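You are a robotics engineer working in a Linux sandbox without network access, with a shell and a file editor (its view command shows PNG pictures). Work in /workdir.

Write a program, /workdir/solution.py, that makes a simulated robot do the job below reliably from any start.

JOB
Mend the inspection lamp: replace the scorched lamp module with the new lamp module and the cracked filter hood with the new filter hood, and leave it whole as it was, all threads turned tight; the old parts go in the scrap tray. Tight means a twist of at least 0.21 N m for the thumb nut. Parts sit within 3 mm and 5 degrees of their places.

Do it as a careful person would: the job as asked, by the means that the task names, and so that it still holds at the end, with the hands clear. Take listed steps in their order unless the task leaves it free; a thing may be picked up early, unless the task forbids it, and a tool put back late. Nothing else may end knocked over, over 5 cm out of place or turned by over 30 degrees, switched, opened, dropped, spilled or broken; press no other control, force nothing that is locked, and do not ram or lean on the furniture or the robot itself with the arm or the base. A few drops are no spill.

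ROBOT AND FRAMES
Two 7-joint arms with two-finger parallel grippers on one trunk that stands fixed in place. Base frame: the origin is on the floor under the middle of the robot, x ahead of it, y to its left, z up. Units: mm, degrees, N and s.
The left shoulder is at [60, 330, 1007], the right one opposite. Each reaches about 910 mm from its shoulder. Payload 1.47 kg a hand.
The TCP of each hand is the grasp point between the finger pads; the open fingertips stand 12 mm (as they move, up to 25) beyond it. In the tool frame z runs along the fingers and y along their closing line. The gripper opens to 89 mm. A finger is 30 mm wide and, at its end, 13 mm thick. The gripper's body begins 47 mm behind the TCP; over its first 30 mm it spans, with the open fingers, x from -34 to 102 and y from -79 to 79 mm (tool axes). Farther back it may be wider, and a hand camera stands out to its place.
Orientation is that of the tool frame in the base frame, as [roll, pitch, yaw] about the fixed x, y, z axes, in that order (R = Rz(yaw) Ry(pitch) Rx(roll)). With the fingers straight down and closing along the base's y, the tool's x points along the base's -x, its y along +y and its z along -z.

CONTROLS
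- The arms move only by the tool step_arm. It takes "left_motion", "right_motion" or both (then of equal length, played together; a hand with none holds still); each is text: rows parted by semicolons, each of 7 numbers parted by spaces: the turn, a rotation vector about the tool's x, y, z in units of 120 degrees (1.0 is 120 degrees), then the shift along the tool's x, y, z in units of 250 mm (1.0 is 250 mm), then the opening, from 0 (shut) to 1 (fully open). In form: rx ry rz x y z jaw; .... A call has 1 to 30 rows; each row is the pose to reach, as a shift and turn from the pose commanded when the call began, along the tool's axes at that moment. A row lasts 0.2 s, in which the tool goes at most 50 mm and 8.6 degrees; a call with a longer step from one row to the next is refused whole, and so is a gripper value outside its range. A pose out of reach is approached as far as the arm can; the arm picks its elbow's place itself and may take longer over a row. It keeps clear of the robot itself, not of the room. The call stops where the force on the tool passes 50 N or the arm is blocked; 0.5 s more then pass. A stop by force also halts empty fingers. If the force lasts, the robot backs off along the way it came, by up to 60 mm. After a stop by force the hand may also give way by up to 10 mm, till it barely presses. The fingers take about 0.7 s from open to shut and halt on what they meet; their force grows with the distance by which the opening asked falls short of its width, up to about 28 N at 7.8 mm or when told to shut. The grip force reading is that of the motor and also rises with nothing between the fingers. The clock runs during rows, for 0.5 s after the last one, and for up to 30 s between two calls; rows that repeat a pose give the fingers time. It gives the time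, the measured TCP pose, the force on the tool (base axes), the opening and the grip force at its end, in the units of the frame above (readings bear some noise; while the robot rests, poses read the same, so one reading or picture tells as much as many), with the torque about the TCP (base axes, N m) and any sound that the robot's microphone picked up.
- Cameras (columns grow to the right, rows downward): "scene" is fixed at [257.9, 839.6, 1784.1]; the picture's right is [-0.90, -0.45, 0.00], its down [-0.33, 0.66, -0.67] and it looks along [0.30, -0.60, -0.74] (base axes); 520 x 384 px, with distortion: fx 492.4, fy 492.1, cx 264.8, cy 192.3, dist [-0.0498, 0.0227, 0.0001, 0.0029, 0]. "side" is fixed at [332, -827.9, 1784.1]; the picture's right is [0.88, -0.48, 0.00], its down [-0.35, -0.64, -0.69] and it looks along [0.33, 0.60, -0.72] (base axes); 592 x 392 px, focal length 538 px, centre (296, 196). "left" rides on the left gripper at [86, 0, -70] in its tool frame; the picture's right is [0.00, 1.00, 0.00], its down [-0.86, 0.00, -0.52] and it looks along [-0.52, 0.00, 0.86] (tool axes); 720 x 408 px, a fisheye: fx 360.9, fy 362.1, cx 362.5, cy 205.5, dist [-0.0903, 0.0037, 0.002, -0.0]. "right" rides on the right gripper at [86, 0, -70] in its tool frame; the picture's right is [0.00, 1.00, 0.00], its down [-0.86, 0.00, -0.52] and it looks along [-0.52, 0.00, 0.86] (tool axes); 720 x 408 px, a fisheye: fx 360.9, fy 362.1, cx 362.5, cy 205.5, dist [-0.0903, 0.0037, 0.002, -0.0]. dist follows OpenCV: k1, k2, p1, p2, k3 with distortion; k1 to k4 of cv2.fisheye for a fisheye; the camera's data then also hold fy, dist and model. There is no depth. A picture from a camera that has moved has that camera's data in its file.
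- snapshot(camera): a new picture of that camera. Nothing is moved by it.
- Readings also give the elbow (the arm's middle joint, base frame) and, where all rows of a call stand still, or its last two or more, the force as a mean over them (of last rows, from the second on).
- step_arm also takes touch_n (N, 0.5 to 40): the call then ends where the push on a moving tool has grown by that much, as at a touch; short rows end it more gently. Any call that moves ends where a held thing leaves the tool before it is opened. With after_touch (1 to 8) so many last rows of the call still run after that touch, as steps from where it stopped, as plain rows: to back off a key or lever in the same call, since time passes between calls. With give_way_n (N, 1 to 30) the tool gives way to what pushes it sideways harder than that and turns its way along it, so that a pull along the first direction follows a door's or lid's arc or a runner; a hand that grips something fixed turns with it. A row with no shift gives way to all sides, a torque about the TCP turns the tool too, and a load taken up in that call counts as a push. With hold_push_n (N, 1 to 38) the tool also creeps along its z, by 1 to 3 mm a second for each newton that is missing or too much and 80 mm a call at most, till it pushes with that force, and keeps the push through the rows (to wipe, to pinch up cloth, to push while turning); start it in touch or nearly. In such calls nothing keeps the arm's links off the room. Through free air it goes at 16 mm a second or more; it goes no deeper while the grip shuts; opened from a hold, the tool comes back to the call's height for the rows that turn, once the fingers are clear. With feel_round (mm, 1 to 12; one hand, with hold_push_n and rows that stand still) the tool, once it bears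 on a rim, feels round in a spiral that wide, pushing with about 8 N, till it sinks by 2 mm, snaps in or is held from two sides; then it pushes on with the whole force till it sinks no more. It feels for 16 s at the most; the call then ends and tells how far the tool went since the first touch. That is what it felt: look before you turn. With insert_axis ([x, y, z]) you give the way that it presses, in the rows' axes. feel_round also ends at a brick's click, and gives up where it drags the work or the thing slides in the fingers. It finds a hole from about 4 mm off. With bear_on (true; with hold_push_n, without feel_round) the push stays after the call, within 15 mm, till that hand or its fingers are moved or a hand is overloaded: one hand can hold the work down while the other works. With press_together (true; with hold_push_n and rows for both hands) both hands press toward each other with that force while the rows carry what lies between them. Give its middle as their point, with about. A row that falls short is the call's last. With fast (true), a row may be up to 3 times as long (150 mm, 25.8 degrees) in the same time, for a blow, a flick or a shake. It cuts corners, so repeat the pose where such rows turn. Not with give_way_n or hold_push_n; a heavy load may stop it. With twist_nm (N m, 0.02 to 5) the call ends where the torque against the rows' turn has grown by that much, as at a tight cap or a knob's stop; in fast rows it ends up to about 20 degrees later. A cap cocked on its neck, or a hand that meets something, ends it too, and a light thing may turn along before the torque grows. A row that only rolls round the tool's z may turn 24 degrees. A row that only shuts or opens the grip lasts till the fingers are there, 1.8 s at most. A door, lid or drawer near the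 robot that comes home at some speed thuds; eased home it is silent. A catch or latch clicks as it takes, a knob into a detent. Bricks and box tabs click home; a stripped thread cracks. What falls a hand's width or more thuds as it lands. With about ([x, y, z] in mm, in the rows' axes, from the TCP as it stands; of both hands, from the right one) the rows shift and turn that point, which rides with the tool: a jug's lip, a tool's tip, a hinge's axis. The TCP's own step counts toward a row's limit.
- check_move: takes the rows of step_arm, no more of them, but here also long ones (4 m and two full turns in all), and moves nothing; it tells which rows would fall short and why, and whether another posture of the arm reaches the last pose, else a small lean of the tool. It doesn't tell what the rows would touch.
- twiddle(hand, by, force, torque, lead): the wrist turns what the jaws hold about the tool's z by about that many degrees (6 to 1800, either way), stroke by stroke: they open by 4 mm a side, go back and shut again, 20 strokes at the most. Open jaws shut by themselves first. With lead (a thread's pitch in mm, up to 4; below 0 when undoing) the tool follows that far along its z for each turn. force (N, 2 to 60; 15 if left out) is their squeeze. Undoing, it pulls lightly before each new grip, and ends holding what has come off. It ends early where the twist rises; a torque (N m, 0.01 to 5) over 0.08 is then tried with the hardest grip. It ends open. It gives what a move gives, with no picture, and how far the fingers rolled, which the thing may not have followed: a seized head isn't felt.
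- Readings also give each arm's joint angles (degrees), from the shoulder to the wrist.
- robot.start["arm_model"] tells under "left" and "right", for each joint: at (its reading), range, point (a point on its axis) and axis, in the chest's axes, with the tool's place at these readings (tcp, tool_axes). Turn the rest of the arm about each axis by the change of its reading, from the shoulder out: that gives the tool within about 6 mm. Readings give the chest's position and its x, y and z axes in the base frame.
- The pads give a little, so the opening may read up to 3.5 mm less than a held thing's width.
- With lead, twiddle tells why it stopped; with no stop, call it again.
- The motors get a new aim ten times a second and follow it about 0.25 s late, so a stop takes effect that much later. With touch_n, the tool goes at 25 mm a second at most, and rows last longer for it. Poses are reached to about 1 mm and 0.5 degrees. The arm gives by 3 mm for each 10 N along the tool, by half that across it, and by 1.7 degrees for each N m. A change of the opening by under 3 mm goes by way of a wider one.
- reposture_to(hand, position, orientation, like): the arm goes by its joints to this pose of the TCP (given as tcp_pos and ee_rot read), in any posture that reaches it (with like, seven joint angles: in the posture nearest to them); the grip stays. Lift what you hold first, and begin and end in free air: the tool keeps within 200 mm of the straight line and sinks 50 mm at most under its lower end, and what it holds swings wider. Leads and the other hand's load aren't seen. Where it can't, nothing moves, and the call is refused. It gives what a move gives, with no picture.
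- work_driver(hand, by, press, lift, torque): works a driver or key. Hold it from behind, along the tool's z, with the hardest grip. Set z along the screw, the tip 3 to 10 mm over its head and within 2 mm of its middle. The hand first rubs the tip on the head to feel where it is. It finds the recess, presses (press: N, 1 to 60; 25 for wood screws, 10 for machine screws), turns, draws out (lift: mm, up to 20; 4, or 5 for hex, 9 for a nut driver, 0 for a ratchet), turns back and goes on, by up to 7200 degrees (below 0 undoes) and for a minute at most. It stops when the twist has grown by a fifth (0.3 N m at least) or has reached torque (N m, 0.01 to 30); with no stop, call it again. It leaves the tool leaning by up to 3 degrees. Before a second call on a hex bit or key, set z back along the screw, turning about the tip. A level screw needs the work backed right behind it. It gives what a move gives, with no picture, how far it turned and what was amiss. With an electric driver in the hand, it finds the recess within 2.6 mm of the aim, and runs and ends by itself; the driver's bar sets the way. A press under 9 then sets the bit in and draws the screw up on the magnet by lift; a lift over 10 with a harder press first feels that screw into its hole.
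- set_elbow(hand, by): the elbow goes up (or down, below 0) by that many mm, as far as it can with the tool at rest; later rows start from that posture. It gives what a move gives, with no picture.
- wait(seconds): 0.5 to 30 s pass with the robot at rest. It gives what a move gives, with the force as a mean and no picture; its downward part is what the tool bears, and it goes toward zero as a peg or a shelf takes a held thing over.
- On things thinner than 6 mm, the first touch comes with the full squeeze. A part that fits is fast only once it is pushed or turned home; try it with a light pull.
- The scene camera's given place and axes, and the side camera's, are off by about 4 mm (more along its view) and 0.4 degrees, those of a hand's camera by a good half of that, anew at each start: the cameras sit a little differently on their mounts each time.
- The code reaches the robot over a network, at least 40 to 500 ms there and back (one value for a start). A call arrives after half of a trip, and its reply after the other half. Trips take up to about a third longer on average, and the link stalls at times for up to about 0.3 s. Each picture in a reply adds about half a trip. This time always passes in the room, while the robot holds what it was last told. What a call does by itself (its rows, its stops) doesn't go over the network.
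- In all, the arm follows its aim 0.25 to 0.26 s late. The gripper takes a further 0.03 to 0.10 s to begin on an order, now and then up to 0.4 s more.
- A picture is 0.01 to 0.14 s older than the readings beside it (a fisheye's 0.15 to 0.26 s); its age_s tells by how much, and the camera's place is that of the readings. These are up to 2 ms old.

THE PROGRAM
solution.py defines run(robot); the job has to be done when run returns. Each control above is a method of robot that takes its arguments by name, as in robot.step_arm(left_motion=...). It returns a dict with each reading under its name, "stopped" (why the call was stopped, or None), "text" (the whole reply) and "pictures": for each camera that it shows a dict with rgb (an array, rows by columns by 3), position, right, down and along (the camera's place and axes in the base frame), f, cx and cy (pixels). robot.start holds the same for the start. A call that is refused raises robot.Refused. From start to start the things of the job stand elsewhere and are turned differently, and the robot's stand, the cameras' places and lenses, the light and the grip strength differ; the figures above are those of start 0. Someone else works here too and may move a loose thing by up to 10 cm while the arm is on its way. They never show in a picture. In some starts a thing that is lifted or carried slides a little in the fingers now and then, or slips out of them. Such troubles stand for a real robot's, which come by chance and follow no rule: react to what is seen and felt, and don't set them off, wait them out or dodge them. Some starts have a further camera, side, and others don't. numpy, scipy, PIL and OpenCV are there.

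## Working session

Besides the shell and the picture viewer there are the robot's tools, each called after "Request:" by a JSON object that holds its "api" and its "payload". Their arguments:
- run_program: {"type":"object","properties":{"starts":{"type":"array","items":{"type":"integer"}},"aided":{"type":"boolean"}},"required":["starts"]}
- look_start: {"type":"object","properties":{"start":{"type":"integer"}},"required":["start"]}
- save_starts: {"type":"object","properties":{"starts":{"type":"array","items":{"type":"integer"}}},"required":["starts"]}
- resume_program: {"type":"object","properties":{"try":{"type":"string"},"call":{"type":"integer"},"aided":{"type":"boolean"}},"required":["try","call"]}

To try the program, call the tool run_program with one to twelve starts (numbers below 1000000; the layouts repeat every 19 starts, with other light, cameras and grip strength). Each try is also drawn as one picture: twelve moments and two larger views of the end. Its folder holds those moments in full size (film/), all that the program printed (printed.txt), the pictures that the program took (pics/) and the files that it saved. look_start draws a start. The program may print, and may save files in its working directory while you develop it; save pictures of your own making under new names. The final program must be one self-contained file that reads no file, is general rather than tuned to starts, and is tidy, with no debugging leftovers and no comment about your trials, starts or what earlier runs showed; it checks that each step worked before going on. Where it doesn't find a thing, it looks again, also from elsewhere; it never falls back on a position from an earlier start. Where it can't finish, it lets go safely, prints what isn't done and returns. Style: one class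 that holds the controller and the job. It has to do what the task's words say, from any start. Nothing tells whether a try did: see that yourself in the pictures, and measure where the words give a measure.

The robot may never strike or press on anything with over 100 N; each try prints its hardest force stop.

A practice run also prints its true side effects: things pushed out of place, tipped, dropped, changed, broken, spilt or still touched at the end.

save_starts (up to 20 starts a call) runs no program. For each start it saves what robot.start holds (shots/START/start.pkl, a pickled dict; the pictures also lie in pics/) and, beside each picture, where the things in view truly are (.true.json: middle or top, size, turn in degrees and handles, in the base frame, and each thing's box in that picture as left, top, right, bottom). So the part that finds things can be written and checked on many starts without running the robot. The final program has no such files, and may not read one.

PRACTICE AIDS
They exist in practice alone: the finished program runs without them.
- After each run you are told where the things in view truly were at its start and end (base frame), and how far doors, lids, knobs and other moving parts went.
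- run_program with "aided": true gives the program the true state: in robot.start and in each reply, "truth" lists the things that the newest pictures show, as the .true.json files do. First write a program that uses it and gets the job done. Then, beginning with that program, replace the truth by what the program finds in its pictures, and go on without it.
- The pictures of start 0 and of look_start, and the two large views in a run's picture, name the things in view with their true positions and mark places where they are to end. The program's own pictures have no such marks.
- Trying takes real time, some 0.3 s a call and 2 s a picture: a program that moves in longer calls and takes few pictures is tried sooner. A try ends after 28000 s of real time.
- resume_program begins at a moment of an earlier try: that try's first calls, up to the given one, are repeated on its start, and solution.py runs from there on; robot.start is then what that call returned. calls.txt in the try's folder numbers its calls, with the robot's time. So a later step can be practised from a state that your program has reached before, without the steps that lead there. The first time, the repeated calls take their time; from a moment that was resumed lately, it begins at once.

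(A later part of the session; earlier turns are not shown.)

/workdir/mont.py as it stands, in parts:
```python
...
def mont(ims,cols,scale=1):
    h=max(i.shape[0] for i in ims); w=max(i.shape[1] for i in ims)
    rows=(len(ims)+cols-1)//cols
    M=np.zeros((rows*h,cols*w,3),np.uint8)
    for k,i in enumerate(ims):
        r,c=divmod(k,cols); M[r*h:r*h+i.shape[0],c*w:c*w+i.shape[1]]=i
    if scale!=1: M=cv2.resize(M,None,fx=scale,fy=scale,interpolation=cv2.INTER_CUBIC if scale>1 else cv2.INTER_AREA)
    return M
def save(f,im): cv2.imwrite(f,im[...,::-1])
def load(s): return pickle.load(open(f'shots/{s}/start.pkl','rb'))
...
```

```bash
cd /workdir; ls; cat core0.py; cat mont.py tools_truth.py vw.py; nproc; free -g
```

```text
__pycache__
base.py
core0.py
mont.py
pics
runs
shots
solution.py
src
start0
tools_truth.py
v
vw.py
import numpy as np, cv2, pickle
from scipy.spatial.transform import Rotation as Rot
HANDS=("left","right"); SIDE={"left":1,"right":-1}
DOWN=np.diag([-1.,1,-1])
def turn(v): return Rot.from_rotvec(v,degrees=True).as_matrix()
def frame(p,R=np.eye(3)):
    T=np.eye(4); T[:3,:3]=R; T[:3,3]=p; return T
def axes(yaw,lean=0.): return turn([0,0,yaw])@DOWN@turn([0,lean,0])
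def split(R):
    q=Rot.from_matrix(R@DOWN).as_quat(); yaw=np.degrees(2*np.arctan2(q[2],q[3]))
    return yaw,Rot.from_matrix(axes(yaw).T@R).as_rotvec(degrees=True)
def near(a,b,per=360): return a+per*np.round((b-a)/per)
def tip(w): return np.sqrt(55**2-(w/2-8)**2)-29.5
class C:
    def __init__(s,robot):
        s.robot=robot; s.read=dict(robot.start); s.aim={h:s.pose(h) for h in HANDS}; s.jaw={h:1. for h in HANDS}
        s.sh={h:np.array([60,330*SIDE[h],1007.]) for h in HANDS}; s.log=[]
    def pose(s,h): return frame(s.read[h+'_tcp_pos'],Rot.from_euler('xyz',s.read[h+'_ee_rot'],degrees=True).as_matrix())
    def az(s,h,p): d=p-s.sh[h]; return np.degrees(np.arctan2(d[1],d[0]))
    def stretch(s,h,T):
        z=T[:3,2]; v=T[:3,3]-246.8*z-s.sh[h]; a=v@z
        return np.hypot(np.linalg.norm(v-a*z)-76,a)
    def play(s,h,poses,**k):
        for i in range(0,len(poses),30):
            inv=np.linalg.inv(s.aim[h]); rows=[]
            for T in poses[i:i+30]:
                D=inv@T; rows.append([*Rot.from_matrix(D[:3,:3]).as_rotvec(degrees=True)/120,*D[:3,3]/250,s.jaw[h]])
            o=s.robot.step_arm(**{h+'_motion':';'.join(' '.join(f'{x:.5f}' for x in r) for r in rows)},**k)
            s.read.update(o); M=s.pose(h)
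            ex=[l[:140] for l in o['text'].split('\n') if l.startswith(('heard',h+' hand','stopped')) and 'as was asked' not in l]
            if ex: print('  #',o['time'],ex)
            if o['stopped'] or 'out of reach' in o['text']:
                s.aim[h]=M; return o
            s.aim[h]=T.copy(); s.aim[h][:3,3]+=0.3*(M[:3,3]-T[:3,3])
        return o
    def move(s,h,T,step=45,hold=0,**k):
        A=s.aim[h]; y0,t0=split(A[:3,:3]); y1,t1=split(T[:3,:3])
        y0=near(y0,s.az(h,A[:3,3])+SIDE[h]*(180+s.read[h+'_joint angles'][6]))
        y1=near(y1,s.az(h,T[:3,3])+SIDE[h]*160)
        n=int(max(np.linalg.norm(T[:3,3]-A[:3,3])/step,np.hypot(y1-y0,np.linalg.norm(t1-t0))/8))+1
        P=[frame(A[:3,3]+u*(T[:3,3]-A[:3,3]),axes(y0+u*(y1-y0))@turn(t0+u*(t1-t0))) for u in np.arange(1,n+1)/n]
        return s.play(h,P+P[-1:]*hold,**k)
    def shift(s,h,d,**k): return s.move(h,frame(s.aim[h][:3,3]+d,s.aim[h][:3,:3]),**k)
    def grip(s,h,w): s.jaw[h]=w/89; return s.play(h,[s.aim[h]])
    def snap(s,h,tag):
        o=s.robot.snapshot(camera=h); pic=o['pictures'][h]
        s.log.append(dict(tag=tag,hand=h,pic=pic,tool=s.pose(h),width=s.read[h+'_width'],truth=o.get('truth'),time=s.read['time']))
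        return o.get('truth')
import sys,pickle,numpy as np,cv2
def mont(ims,cols,scale=1):
    h=max(i.shape[0] for i in ims); w=max(i.shape[1] for i in ims)
    rows=(len(ims)+cols-1)//cols
    M=np.zeros((rows*h,cols*w,3),np.uint8)
    for k,i in enumerate(ims):
        r,c=divmod(k,cols); M[r*h:r*h+i.shape[0],c*w:c*w+i.shape[1]]=i
    if scale!=1: M=cv2.resize(M,None,fx=scale,fy=scale,interpolation=cv2.INTER_CUBIC if scale>1 else cv2.INTER_AREA)
    return M
def save(f,im): cv2.imwrite(f,im[...,::-1])
def load(s): return pickle.load(open(f'shots/{s}/start.pkl','rb'))
if __name__=='__main__':
    ims=[load(s)['pictures']['scene']['rgb'] for s in range(19)]
    save('v/scenesA.png',mont(ims[:9],3)); save('v/scenesB.png',mont(ims[9:],4))
import json,glob,pickle
def truth(s):
    T={}
    for f in sorted(glob.glob(f'shots/{s}/pics/*.true.json')):
        for t in json.load(open(f))['things']:
            k=t['name']; c=t.get('centre',t.get('top'))
            T.setdefault(k,{})[tuple(c)]=t
    return {k:list(v.values()) for k,v in T.items()}
if __name__=='__main__':
    for s in range(19):
        d=pickle.load(open(f'shots/{s}/start.pkl','rb'))
        print('==',s,list(d['pictures']),d['left_tcp_pos'],d['right_tcp_pos'],d['chest position'],d['pictures']['scene']['position'],d['pictures']['scene']['rgb'].shape,d['pictures']['left']['rgb'].shape,d['pictures']['left']['f'],d['pictures']['left'].get('model'))
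        for k,v in sorted(truth(s).items()):
            for t in v: print('   ',k,t.get('centre',t.get('top')),t['size'],t['yaw'],t.get('foot_top_z'),{a:b for a,b in t.items() if a not in('name','centre','size','yaw','foot_top_z','box','tilt','top')})
import sys,glob,cv2,numpy as np
from mont import mont
# usage: vw.py run out cols scale ids...
run,out,cols,scale=sys.argv[1:5]
d=glob.glob(f'runs/{run}*')[0]
ims=[]
for i in sys.argv[5:]:
    crop=None
    if ':' in i: i,c=i.split(':'); crop=list(map(int,c.split(',')))
    for f in sorted(glob.glob(f'{d}/pics/{i}*.png')):
        im=cv2.imread(f)
        if crop: im=im[crop[1]:crop[3],crop[0]:crop[2]]
        im=cv2.resize(im,None,fx=float(scale),fy=float(scale),interpolation=cv2.INTER_CUBIC)
        cv2.putText(im,f.split('/')[-1][:-4],(5,15),0,0.5,(0,255,255),1)
        ims.append(im)
cv2.imwrite(f'v/{out}.png',mont(ims,int(cols)))
2
               total        used        free      shared  buff/cache   available
Mem:               3           0           3           0           0           3
Swap:              0           0           0
```

```bash
cd /workdir; cat solution.py; ls runs | head -50; cat shots/0/*.true.json | head -c 3000; ls shots/0 shots/0/pics
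```

```text
import sys,os
sys.path.insert(0,'/workdir')
from core0 import *
def run(robot):
    s=C(robot)
    try: job(s)
    finally: pickle.dump(s.log,open('log.pkl','wb'))
def job(s):
    seen={}
    def look(h,tag):
        for t in s.snap(h,tag):
            if 'centre' in t: seen[t['name']]=t
    for t in s.robot.start['truth']: seen[t['name']]=t
    L=np.array(seen['lamp housing']['centre'])
    park=lambda h: s.move(h,frame([350,450*SIDE[h],1060],axes(30*SIDE[h])))
    park('left')
    for h in ('right','left'):
        sd=SIDE[h]
        for dy in (230,80):
            s.move(h,frame([L[0]-90,L[1]+sd*dy,1070],axes(0)),hold=1); look(h,'survey')
        N=np.array([L[0],L[1]+sd*98,0])
        for k in (30,120,210,300):
            s.move(h,frame(N+[0,0,890],axes(s.az(h,N)+sd*k)),hold=1); look(h,'calib')
        s.move(h,frame(N+[0,0,950],axes(s.az(h,N)+sd*30)))
        if h=='right': park(h)
    for name,w,dz in (('lamp module',31,22),('filter hood',50,16)):
        home=None
        for rep in range(5):
            t=seen[name]; c=np.array(t['centre'])
            if t['tilt']>10 or c[2]>756 or c[2]<740: print('lost',t); break
            h=min(HANDS,key=lambda h:s.stretch(h,frame(c,axes(0))))
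            if s.stretch(h,frame(c,axes(0)))>625: print('far',name); break
            o='left' if h=='right' else 'right'
            if s.pose(o)[0,3]>360: s.shift(o,[0,0,60]); park(o)
            a=s.az(h,c)
            def yaw(t):
                if w==31: return a+SIDE[h]*30 if c[0]<L[0]+20 or abs(c[1]-L[1])>200 else SIDE[h]*90
                return near(t['yaw'],a+SIDE[h]*80,180)
            s.jaw[h]=(w+25)/89
            s.move(h,frame([c[0],c[1],880],axes(yaw(t))),hold=1); look(h,'hover '+name)
            for k in range(4):
                t=seen[name]; c=np.array(t['centre'])
                s.move(h,frame([c[0],c[1],800],axes(yaw(t))),hold=1); look(h,'low '+name)
                d=np.array(seen[name]['centre'])-c
                if np.linalg.norm(d)<1.5: break
                print(s.read['time'],'MOVED',name,c,d); s.shift(h,[0,0,60]); look(h,'hover '+name); t=seen[name]; c=np.array(t['centre']); s.move(h,frame([c[0],c[1],860],axes(yaw(t))))
            s.move(h,frame(c+[0,0,dz],axes(yaw(t))),step=5,touch_n=6); s.grip(h,0)
            def rel(tag):
                look(h,'held '+name); t=seen[name]; T=s.pose(h); r=np.linalg.inv(T)@np.array([*t['centre'],1])
                print(s.read['time'],name,rep,tag,'w',s.read[h+'_width'],'rel',np.round(r[:3],1),'tilt',t['tilt'],'z',t['centre'][2])
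                return s.read[h+'_width']>w-6
            T0=s.aim[h].copy()
            s.shift(h,[0,0,40],step=10); s.shift(h,[0,0,50],step=25)
            if rel('lift'):
                s.shift(h,[-30,0,0],step=15); s.shift(h,[30,0,0],step=15); s.shift(h,[0,0,0],hold=10)
                if rel('carry'):
                    s.move(h,frame(T0[:3,3]+[0,0,20],T0[:3,:3]),step=25); s.shift(h,[0,0,-25],step=3,touch_n=5)
            s.grip(h,w+20); s.move(h,frame([*T0[:2,3],900],T0[:3,:3]),hold=1); look(h,'after '+name)
002_start0
003_start18
004_start18
005_start18
006_start18
007_start18
008_start18
009_start18
010_start18
011_start18
012_start18
013_start18
014_start18
015_start18
016_start1
016_start10
016_start11
016_start13
016_start14
016_start2
016_start3
016_start4
016_start5
016_start6
016_start8
016_start9
shots/0:
pics
start.pkl

shots/0/pics:
000_left.json
000_left.png
000_left.true.json
000_right.json
000_right.png
000_right.true.json
000_scene.json
000_scene.png
000_scene.true.json
000_side.json
000_side.png
000_side.true.jsoncat: 'shots/0/*.true.json': No such file or directory
```

```bash
cd /workdir; python3 -c "
import pickle,numpy as np
from mont import *
for s in (1,4):
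    L=pickle.load(open(f'runs/016_start{s}/log.pkl','rb'))
    print(s,len(L),[ (i,l['tag'][:8],l['hand'][0]) for i,l in enumerate(L)])
    save(f'v/l{s}.png',mont([l['pic']['rgb'] for l in L[:12]],3,0.75))
print({k:v for k,v in L[0]['pic'].items() if k!='rgb'})
for t in L[0]['truth']: print(t)
for s in range(19):
    d=load(s); print(s,[(k,p['rgb'].shape[:2],round(p['f']),p.get('model'),p.get('dist') is not None) for k,p in d['pictures'].items()])
"

```

```text
1 59 [(0, 'survey', 'r'), (1, 'survey', 'r'), (2, 'calib', 'r'), (3, 'calib', 'r'), (4, 'calib', 'r'), (5, 'calib', 'r'), (6, 'survey', 'l'), (7, 'survey', 'l'), (8, 'calib', 'l'), (9, 'calib', 'l'), (10, 'calib', 'l'), (11, 'calib', 'l'), (12, 'hover la', 'l'), (13, 'low lamp', 'l'), (14, 'held lam', 'l'), (15, 'held lam', 'l'), (16, 'after la', 'l'), (17, 'hover la', 'l'), (18, 'low lamp', 'l'), (19, 'held lam', 'l'), (20, 'after la', 'l'), (21, 'hover la', 'l'), (22, 'low lamp', 'l'), (23, 'held lam', 'l'), (24, 'after la', 'l'), (25, 'hover la', 'l'), (26, 'low lamp', 'l'), (27, 'held lam', 'l'), (28, 'held lam', 'l'), (29, 'after la', 'l'), (30, 'hover la', 'l'), (31, 'low lamp', 'l'), (32, 'held lam', 'l'), (33, 'held lam', 'l'), (34, 'after la', 'l'), (35, 'hover fi', 'l'), (36, 'low filt', 'l'), (37, 'held fil', 'l'), (38, 'held fil', 'l'), (39, 'after fi', 'l'), (40, 'hover fi', 'l'), (41, 'low filt', 'l'), (42, 'held fil', 'l'), (43, 'after fi', 'l'), (44, 'hover fi', 'l'), (45, 'low filt', 'l'), (46, 'held fil', 'l'), (47, 'held fil', 'l'), (48, 'after fi', 'l'), (49, 'hover fi', 'l'), (50, 'low filt', 'l'), (51, 'held fil', 'l'), (52, 'held fil', 'l'), (53, 'after fi', 'l'), (54, 'hover fi', 'l'), (55, 'low filt', 'l'), (56, 'held fil', 'l'), (57, 'held fil', 'l'), (58, 'after fi', 'l')]
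4 37 [(0, 'survey', 'r'), (1, 'survey', 'r'), (2, 'calib', 'r'), (3, 'calib', 'r'), (4, 'calib', 'r'), (5, 'calib', 'r'), (6, 'survey', 'l'), (7, 'survey', 'l'), (8, 'calib', 'l'), (9, 'calib', 'l'), (10, 'calib', 'l'), (11, 'calib', 'l'), (12, 'hover fi', 'l'), (13, 'low filt', 'l'), (14, 'held fil', 'l'), (15, 'held fil', 'l'), (16, 'after fi', 'l'), (17, 'hover fi', 'l'), (18, 'low filt', 'l'), (19, 'held fil', 'l'), (20, 'held fil', 'l'), (21, 'after fi', 'l'), (22, 'hover fi', 'l'), (23, 'low filt', 'l'), (24, 'held fil', 'l'), (25, 'held fil', 'l'), (26, 'after fi', 'l'), (27, 'hover fi', 'l'), (28, 'low filt', 'l'), (29, 'held fil', 'l'), (30, 'held fil', 'l'), (31, 'after fi', 'l'), (32, 'hover fi', 'l'), (33, 'low filt', 'l'), (34, 'held fil', 'l'), (35, 'held fil', 'l'), (36, 'after fi', 'l')]
{'position': array([ 455.3, -215.4, 1139.9]), 'right': array([2.e-04, 1.e+00, 2.e-04]), 'down': array([ 8.562e-01, -3.000e-04,  5.168e-01]), 'along': array([ 0.5168, -0.    , -0.8562]), 'f': 360.9, 'cx': 362.5, 'cy': 205.5, 'fy': 362.1, 'dist': array([-0.0903,  0.0037,  0.002 , -0.    ]), 'model': 'fisheye', 'age_s': 0.233}
{'name': 'filter hood', 'centre': [591.0, 325.0, 751.0], 'size': [226.0, 50.0, 22.0], 'yaw': -6.0, 'tilt': 0, 'foot_top_z': [740.0, 762.0]}
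{'name': 'lamp module', 'centre': [737.0, 132.0, 751.0], 'size': [31.0, 31.0, 22.0], 'yaw': -85.0, 'tilt': 0, 'foot_top_z': [740.0, 762.0]}
{'name': 'thumb nut', 'centre': [630.0, 113.0, 819.0], 'size': [28.0, 28.0, 18.0], 'yaw': -90.0, 'tilt': 0, 'foot_top_z': [810.0, 828.0]}
{'name': 'thumb nut', 'centre': [630.0, -83.0, 819.0], 'size': [28.0, 28.0, 18.0], 'yaw': -90.0, 'tilt': 0, 'foot_top_z': [810.0, 828.0]}
{'name': 'cracked filter hood', 'centre': [630.0, 15.0, 799.0], 'size': [226.0, 50.0, 22.0], 'yaw': -90.0, 'tilt': 0, 'foot_top_z': [788.0, 810.0]}
{'name': 'tray', 'top': [680.0, -254.0, 744.0], 'size': [144.0, 264.0], 'yaw': -90.0}
{'name': 'scrap tray', 'centre': [680.0, -254.0, 752.0], 'size': [150.0, 270.0, 25.0], 'yaw': -90.0, 'tilt': 0, 'foot_top_z': [740.0, 765.0]}
{'name': 'lamp housing', 'centre': [630.0, 15.0, 782.0], 'size': [230.0, 80.0, 85.0], 'yaw': -90.0, 'tilt': 0, 'foot_top_z': [740.0, 825.0]}
{'name': 'blue last forepart', 'centre': [596.0, 495.0, 751.0], 'size': [114.0, 53.0, 22.0], 'yaw': -180.0, 'tilt': 0, 'foot_top_z': [740.0, 762.0]}
0 [('scene', (384, 520), 492, 'radial', True), ('right', (408, 720), 361, 'fisheye', True), ('left', (408, 720), 361, 'fisheye', True), ('side', (392, 592), 538, None, False)]
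1 [('scene', (384, 520), 428, 'radial', True), ('right', (408, 720), 361, 'fisheye', True), ('left', (408, 720), 361, 'fisheye', True), ('side', (392, 592), 447, None, False)]
2 [('scene', (384, 520), 492, 'radial', True), ('right', (408, 720), 361, 'fisheye', True), ('left', (408, 720), 361, 'fisheye', True), ('side', (392, 592), 506, None, False)]
3 [('scene', (384, 520), 409, 'radial', True), ('right', (408, 720), 361, 'fisheye', True), ('left', (408, 720), 361, 'fisheye', True), ('side', (392, 592), 538, None, False)]
4 [('scene', (384, 520), 433, 'radial', True), ('right', (408, 720), 361, 'fisheye', True), ('left', (408, 720), 361, 'fisheye', True), ('side', (392, 592), 437, None, False)]
5 [('scene', (384, 520), 426, 'radial', True), ('right', (408, 720), 361, 'fisheye', True), ('left', (408, 720), 361, 'fisheye', True), ('side', (392, 592), 538, None, False)]
6 [('scene', (384, 520), 385, 'radial', True), ('right', (408, 720), 361, 'fisheye', True), ('left', (408, 720), 361, 'fisheye', True), ('side', (392, 592), 490, None, False)]
7 [('scene', (384, 520), 478, 'radial', True), ('right', (408, 720), 361, 'fisheye', True), ('left', (408, 720), 361, 'fisheye', True), ('side', (392, 592), 538, None, False)]
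8 [('scene', (384, 520), 439, 'radial', True), ('right', (408, 720), 361, 'fisheye', True), ('left', (408, 720), 361, 'fisheye', True), ('side', (392, 592), 366, None, False)]
9 [('scene', (384, 520), 432, 'radial', True), ('right', (408, 720), 361, 'fisheye', True), ('left', (408, 720), 361, 'fisheye', True), ('side', (392, 592), 442, None, False)]
10 [('scene', (384, 520), 461, 'radial', True), ('right', (408, 720), 361, 'fisheye', True), ('left', (408, 720), 361, 'fisheye', True), ('side', (392, 592), 499, None, False)]
11 [('scene', (384, 520), 454, 'radial', True), ('right', (408, 720), 361, 'fisheye', True), ('left', (408, 720), 361, 'fisheye', True), ('side', (392, 592), 383, None, False)]
12 [('scene', (384, 520), 432, 'radial', True), ('right', (408, 720), 361, 'fisheye', True), ('left', (408, 720), 361, 'fisheye', True), ('side', (392, 592), 416, None, False)]
13 [('scene', (384, 520), 492, 'radial', True), ('right', (408, 720), 361, 'fisheye', True), ('left', (408, 720), 361, 'fisheye', True), ('side', (392, 592), 463, None, False)]
14 [('scene', (384, 520), 492, 'radial', True), ('right', (408, 720), 361, 'fisheye', True), ('left', (408, 720), 361, 'fisheye', True), ('side', (392, 592), 538, None, False)]
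15 [('scene', (384, 520), 458, 'radial', True), ('right', (408, 720), 361, 'fisheye', True), ('left', (408, 720), 361, 'fisheye', True), ('side', (392, 592), 538, None, False)]
16 [('scene', (384, 520), 461, 'radial', True), ('right', (408, 720), 361, 'fisheye', True), ('left', (408, 720), 361, 'fisheye', True), ('side', (392, 592), 538, None, False)]
17 [('scene', (384, 520), 406, 'radial', True), ('right', (408, 720), 361, 'fisheye', True), ('left', (408, 720), 361, 'fisheye', True), ('side', (392, 592), 411, None, False)]
18 [('scene', (384, 520), 453, 'radial', True), ('right', (408, 720), 361, 'fisheye', True), ('left', (408, 720), 361, 'fisheye', True), ('side', (392, 592), 538, None, False)]
```

View /workdir/v/l1.png

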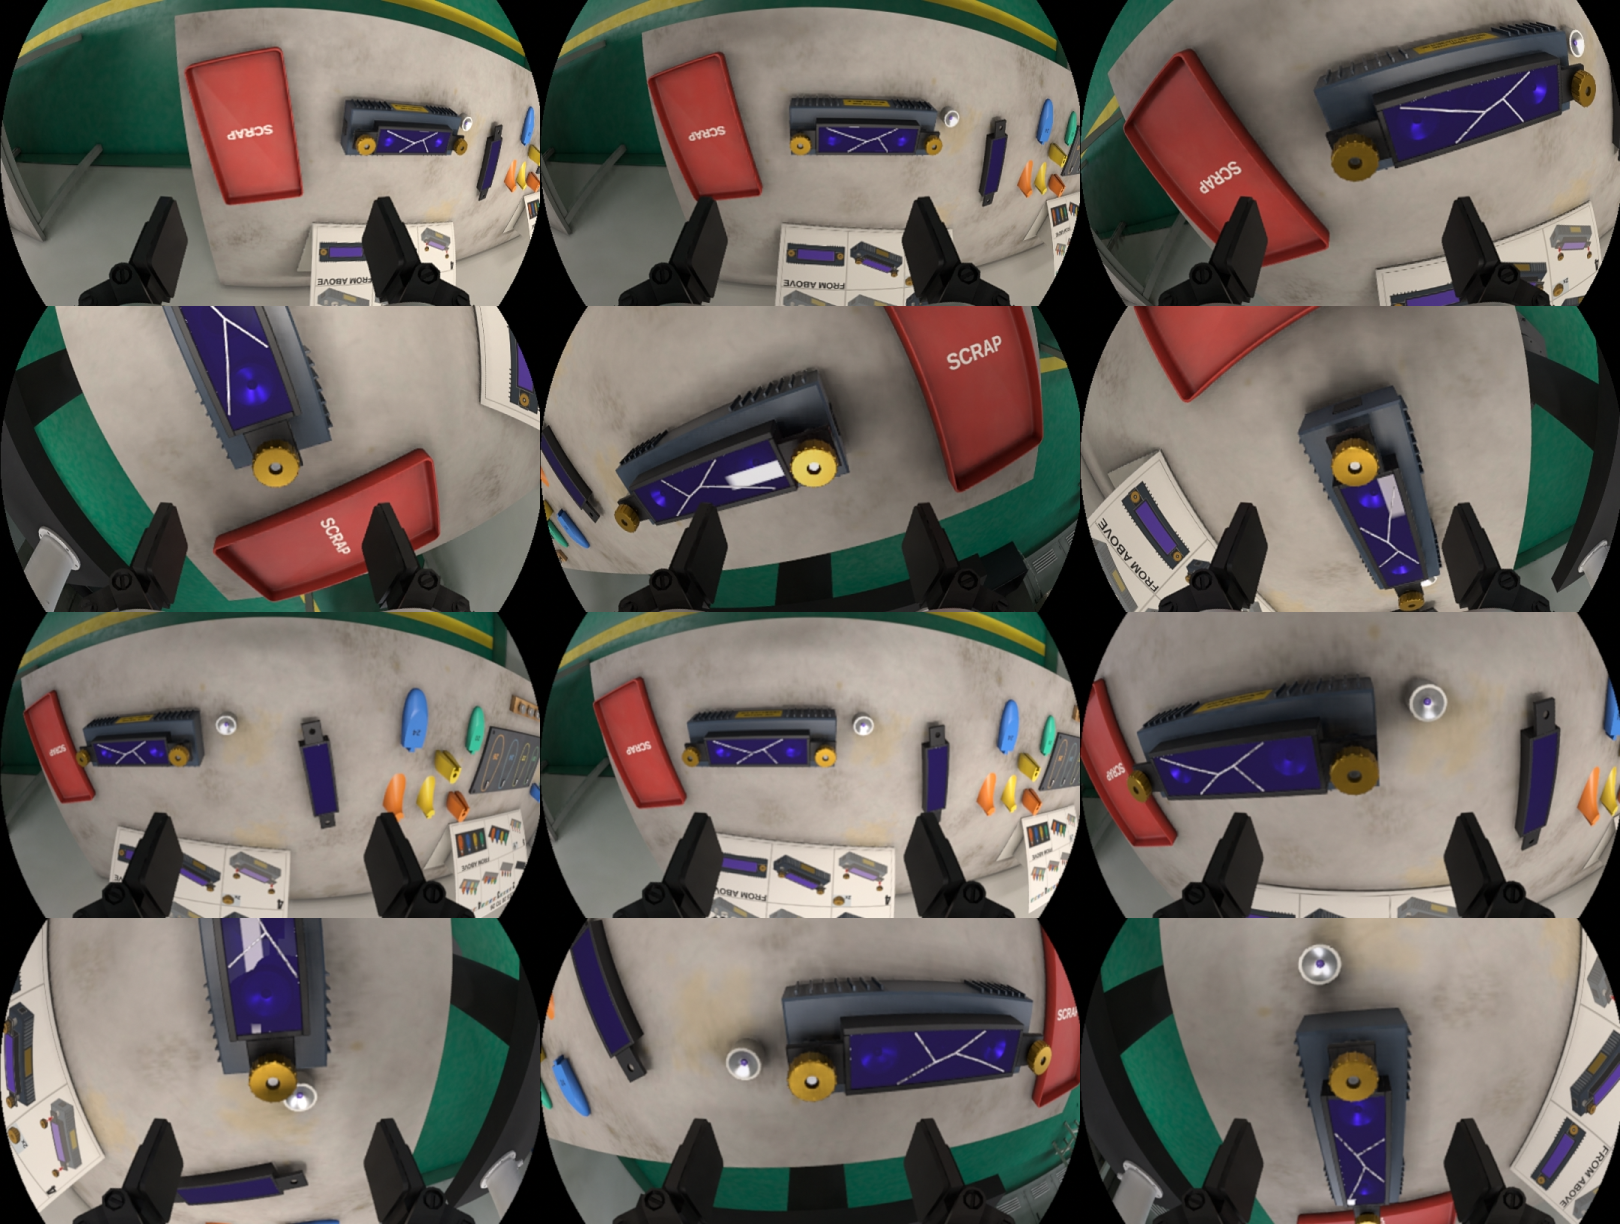

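```bash
cd /workdir; python3 -c "
import pickle,numpy as np
from mont import *
L=pickle.load(open(f'runs/016_start2/log.pkl','rb'))
print([ (i,l['tag'][:8],l['hand'][0]) for i,l in enumerate(L)][12:])
ids=[12,13,14]+[i for i,l in enumerate(L) if 'filter' in l['tag']][:3]
save('v/a.png',mont([L[i]['pic']['rgb'] for i in ids],2,1.1))
"; ls runs/009_start18/pics runs/011_start18/pics runs/012_start18/pics | grep png | tr '\n' ' '
```

```text
[(12, 'hover la', 'r'), (13, 'low lamp', 'r'), (14, 'held lam', 'r'), (15, 'held lam', 'r'), (16, 'after la', 'r'), (17, 'hover la', 'r'), (18, 'low lamp', 'r'), (19, 'held lam', 'r'), (20, 'held lam', 'r'), (21, 'after la', 'r'), (22, 'hover la', 'r'), (23, 'low lamp', 'r'), (24, 'held lam', 'r'), (25, 'held lam', 'r'), (26, 'after la', 'r'), (27, 'hover la', 'r'), (28, 'low lamp', 'r'), (29, 'held lam', 'r'), (30, 'held lam', 'r'), (31, 'after la', 'r'), (32, 'hover la', 'r'), (33, 'low lamp', 'r'), (34, 'held lam', 'r'), (35, 'held lam', 'r'), (36, 'after la', 'r'), (37, 'hover fi', 'l'), (38, 'low filt', 'l'), (39, 'held fil', 'l'), (40, 'held fil', 'l'), (41, 'after fi', 'l'), (42, 'hover fi', 'l'), (43, 'low filt', 'l'), (44, 'held fil', 'l'), (45, 'held fil', 'l'), (46, 'after fi', 'l'), (47, 'hover fi', 'l'), (48, 'low filt', 'l'), (49, 'held fil', 'l'), (50, 'held fil', 'l'), (51, 'after fi', 'l'), (52, 'hover fi', 'l'), (53, 'low filt', 'l'), (54, 'held fil', 'l'), (55, 'held fil', 'l'), (56, 'after fi', 'l'), (57, 'hover fi', 'l'), (58, 'low filt', 'l'), (59, 'held fil', 'l'), (60, 'held fil', 'l'), (61, 'after fi', 'l')]
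185_right.png 187_right.png 190_right.png 194_right.png 199_right.png 205_right.png 208_right.png 210_right.png 212_right.png 214_right.png 217_right.png 185_right.png 199_right.png 205_right.png 207_right.png 211_right.png 217_right.png 219_right.png 221_right.png 223_right.png 229_right.png 231_right.png 234_right.png 235_right.png 236_right.png 239_right.png 241_right.png 244_right.png 248_right.png 251_left.png 253_left.png 260_left.png 263_left.png 265_left.png 268_left.png 270_left.png 279_left.png 281_left.png 284_left.png 
```

View /workdir/v/a.png

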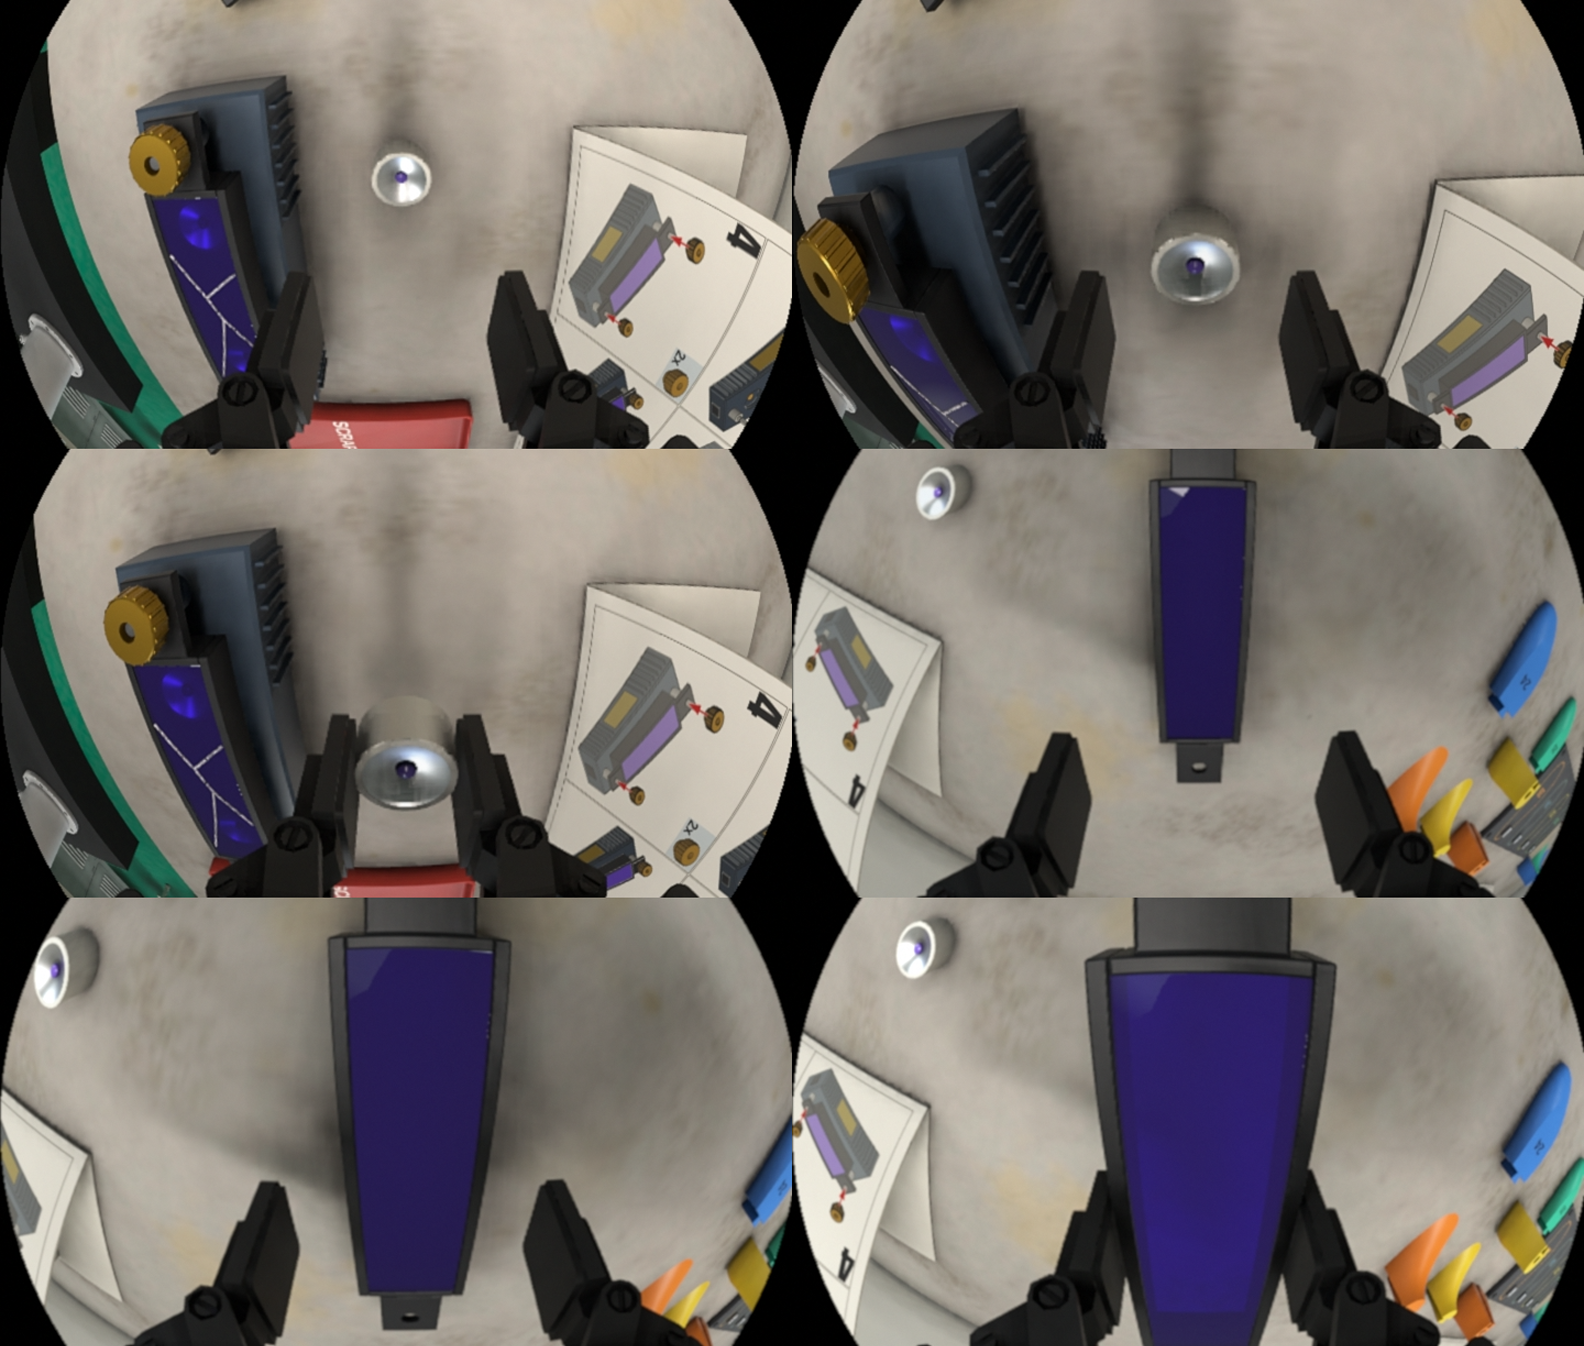

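```bash
cd /workdir; python3 vw.py 012 a 3 0.74 229 231 234 235 239 241 244 248 251 253 260 263 265 268 270 279 281 284; python3 vw.py 009 b 3 0.74 185 187 190 194 199 205 208 210 212 214 217
```

```text
(no output)
```

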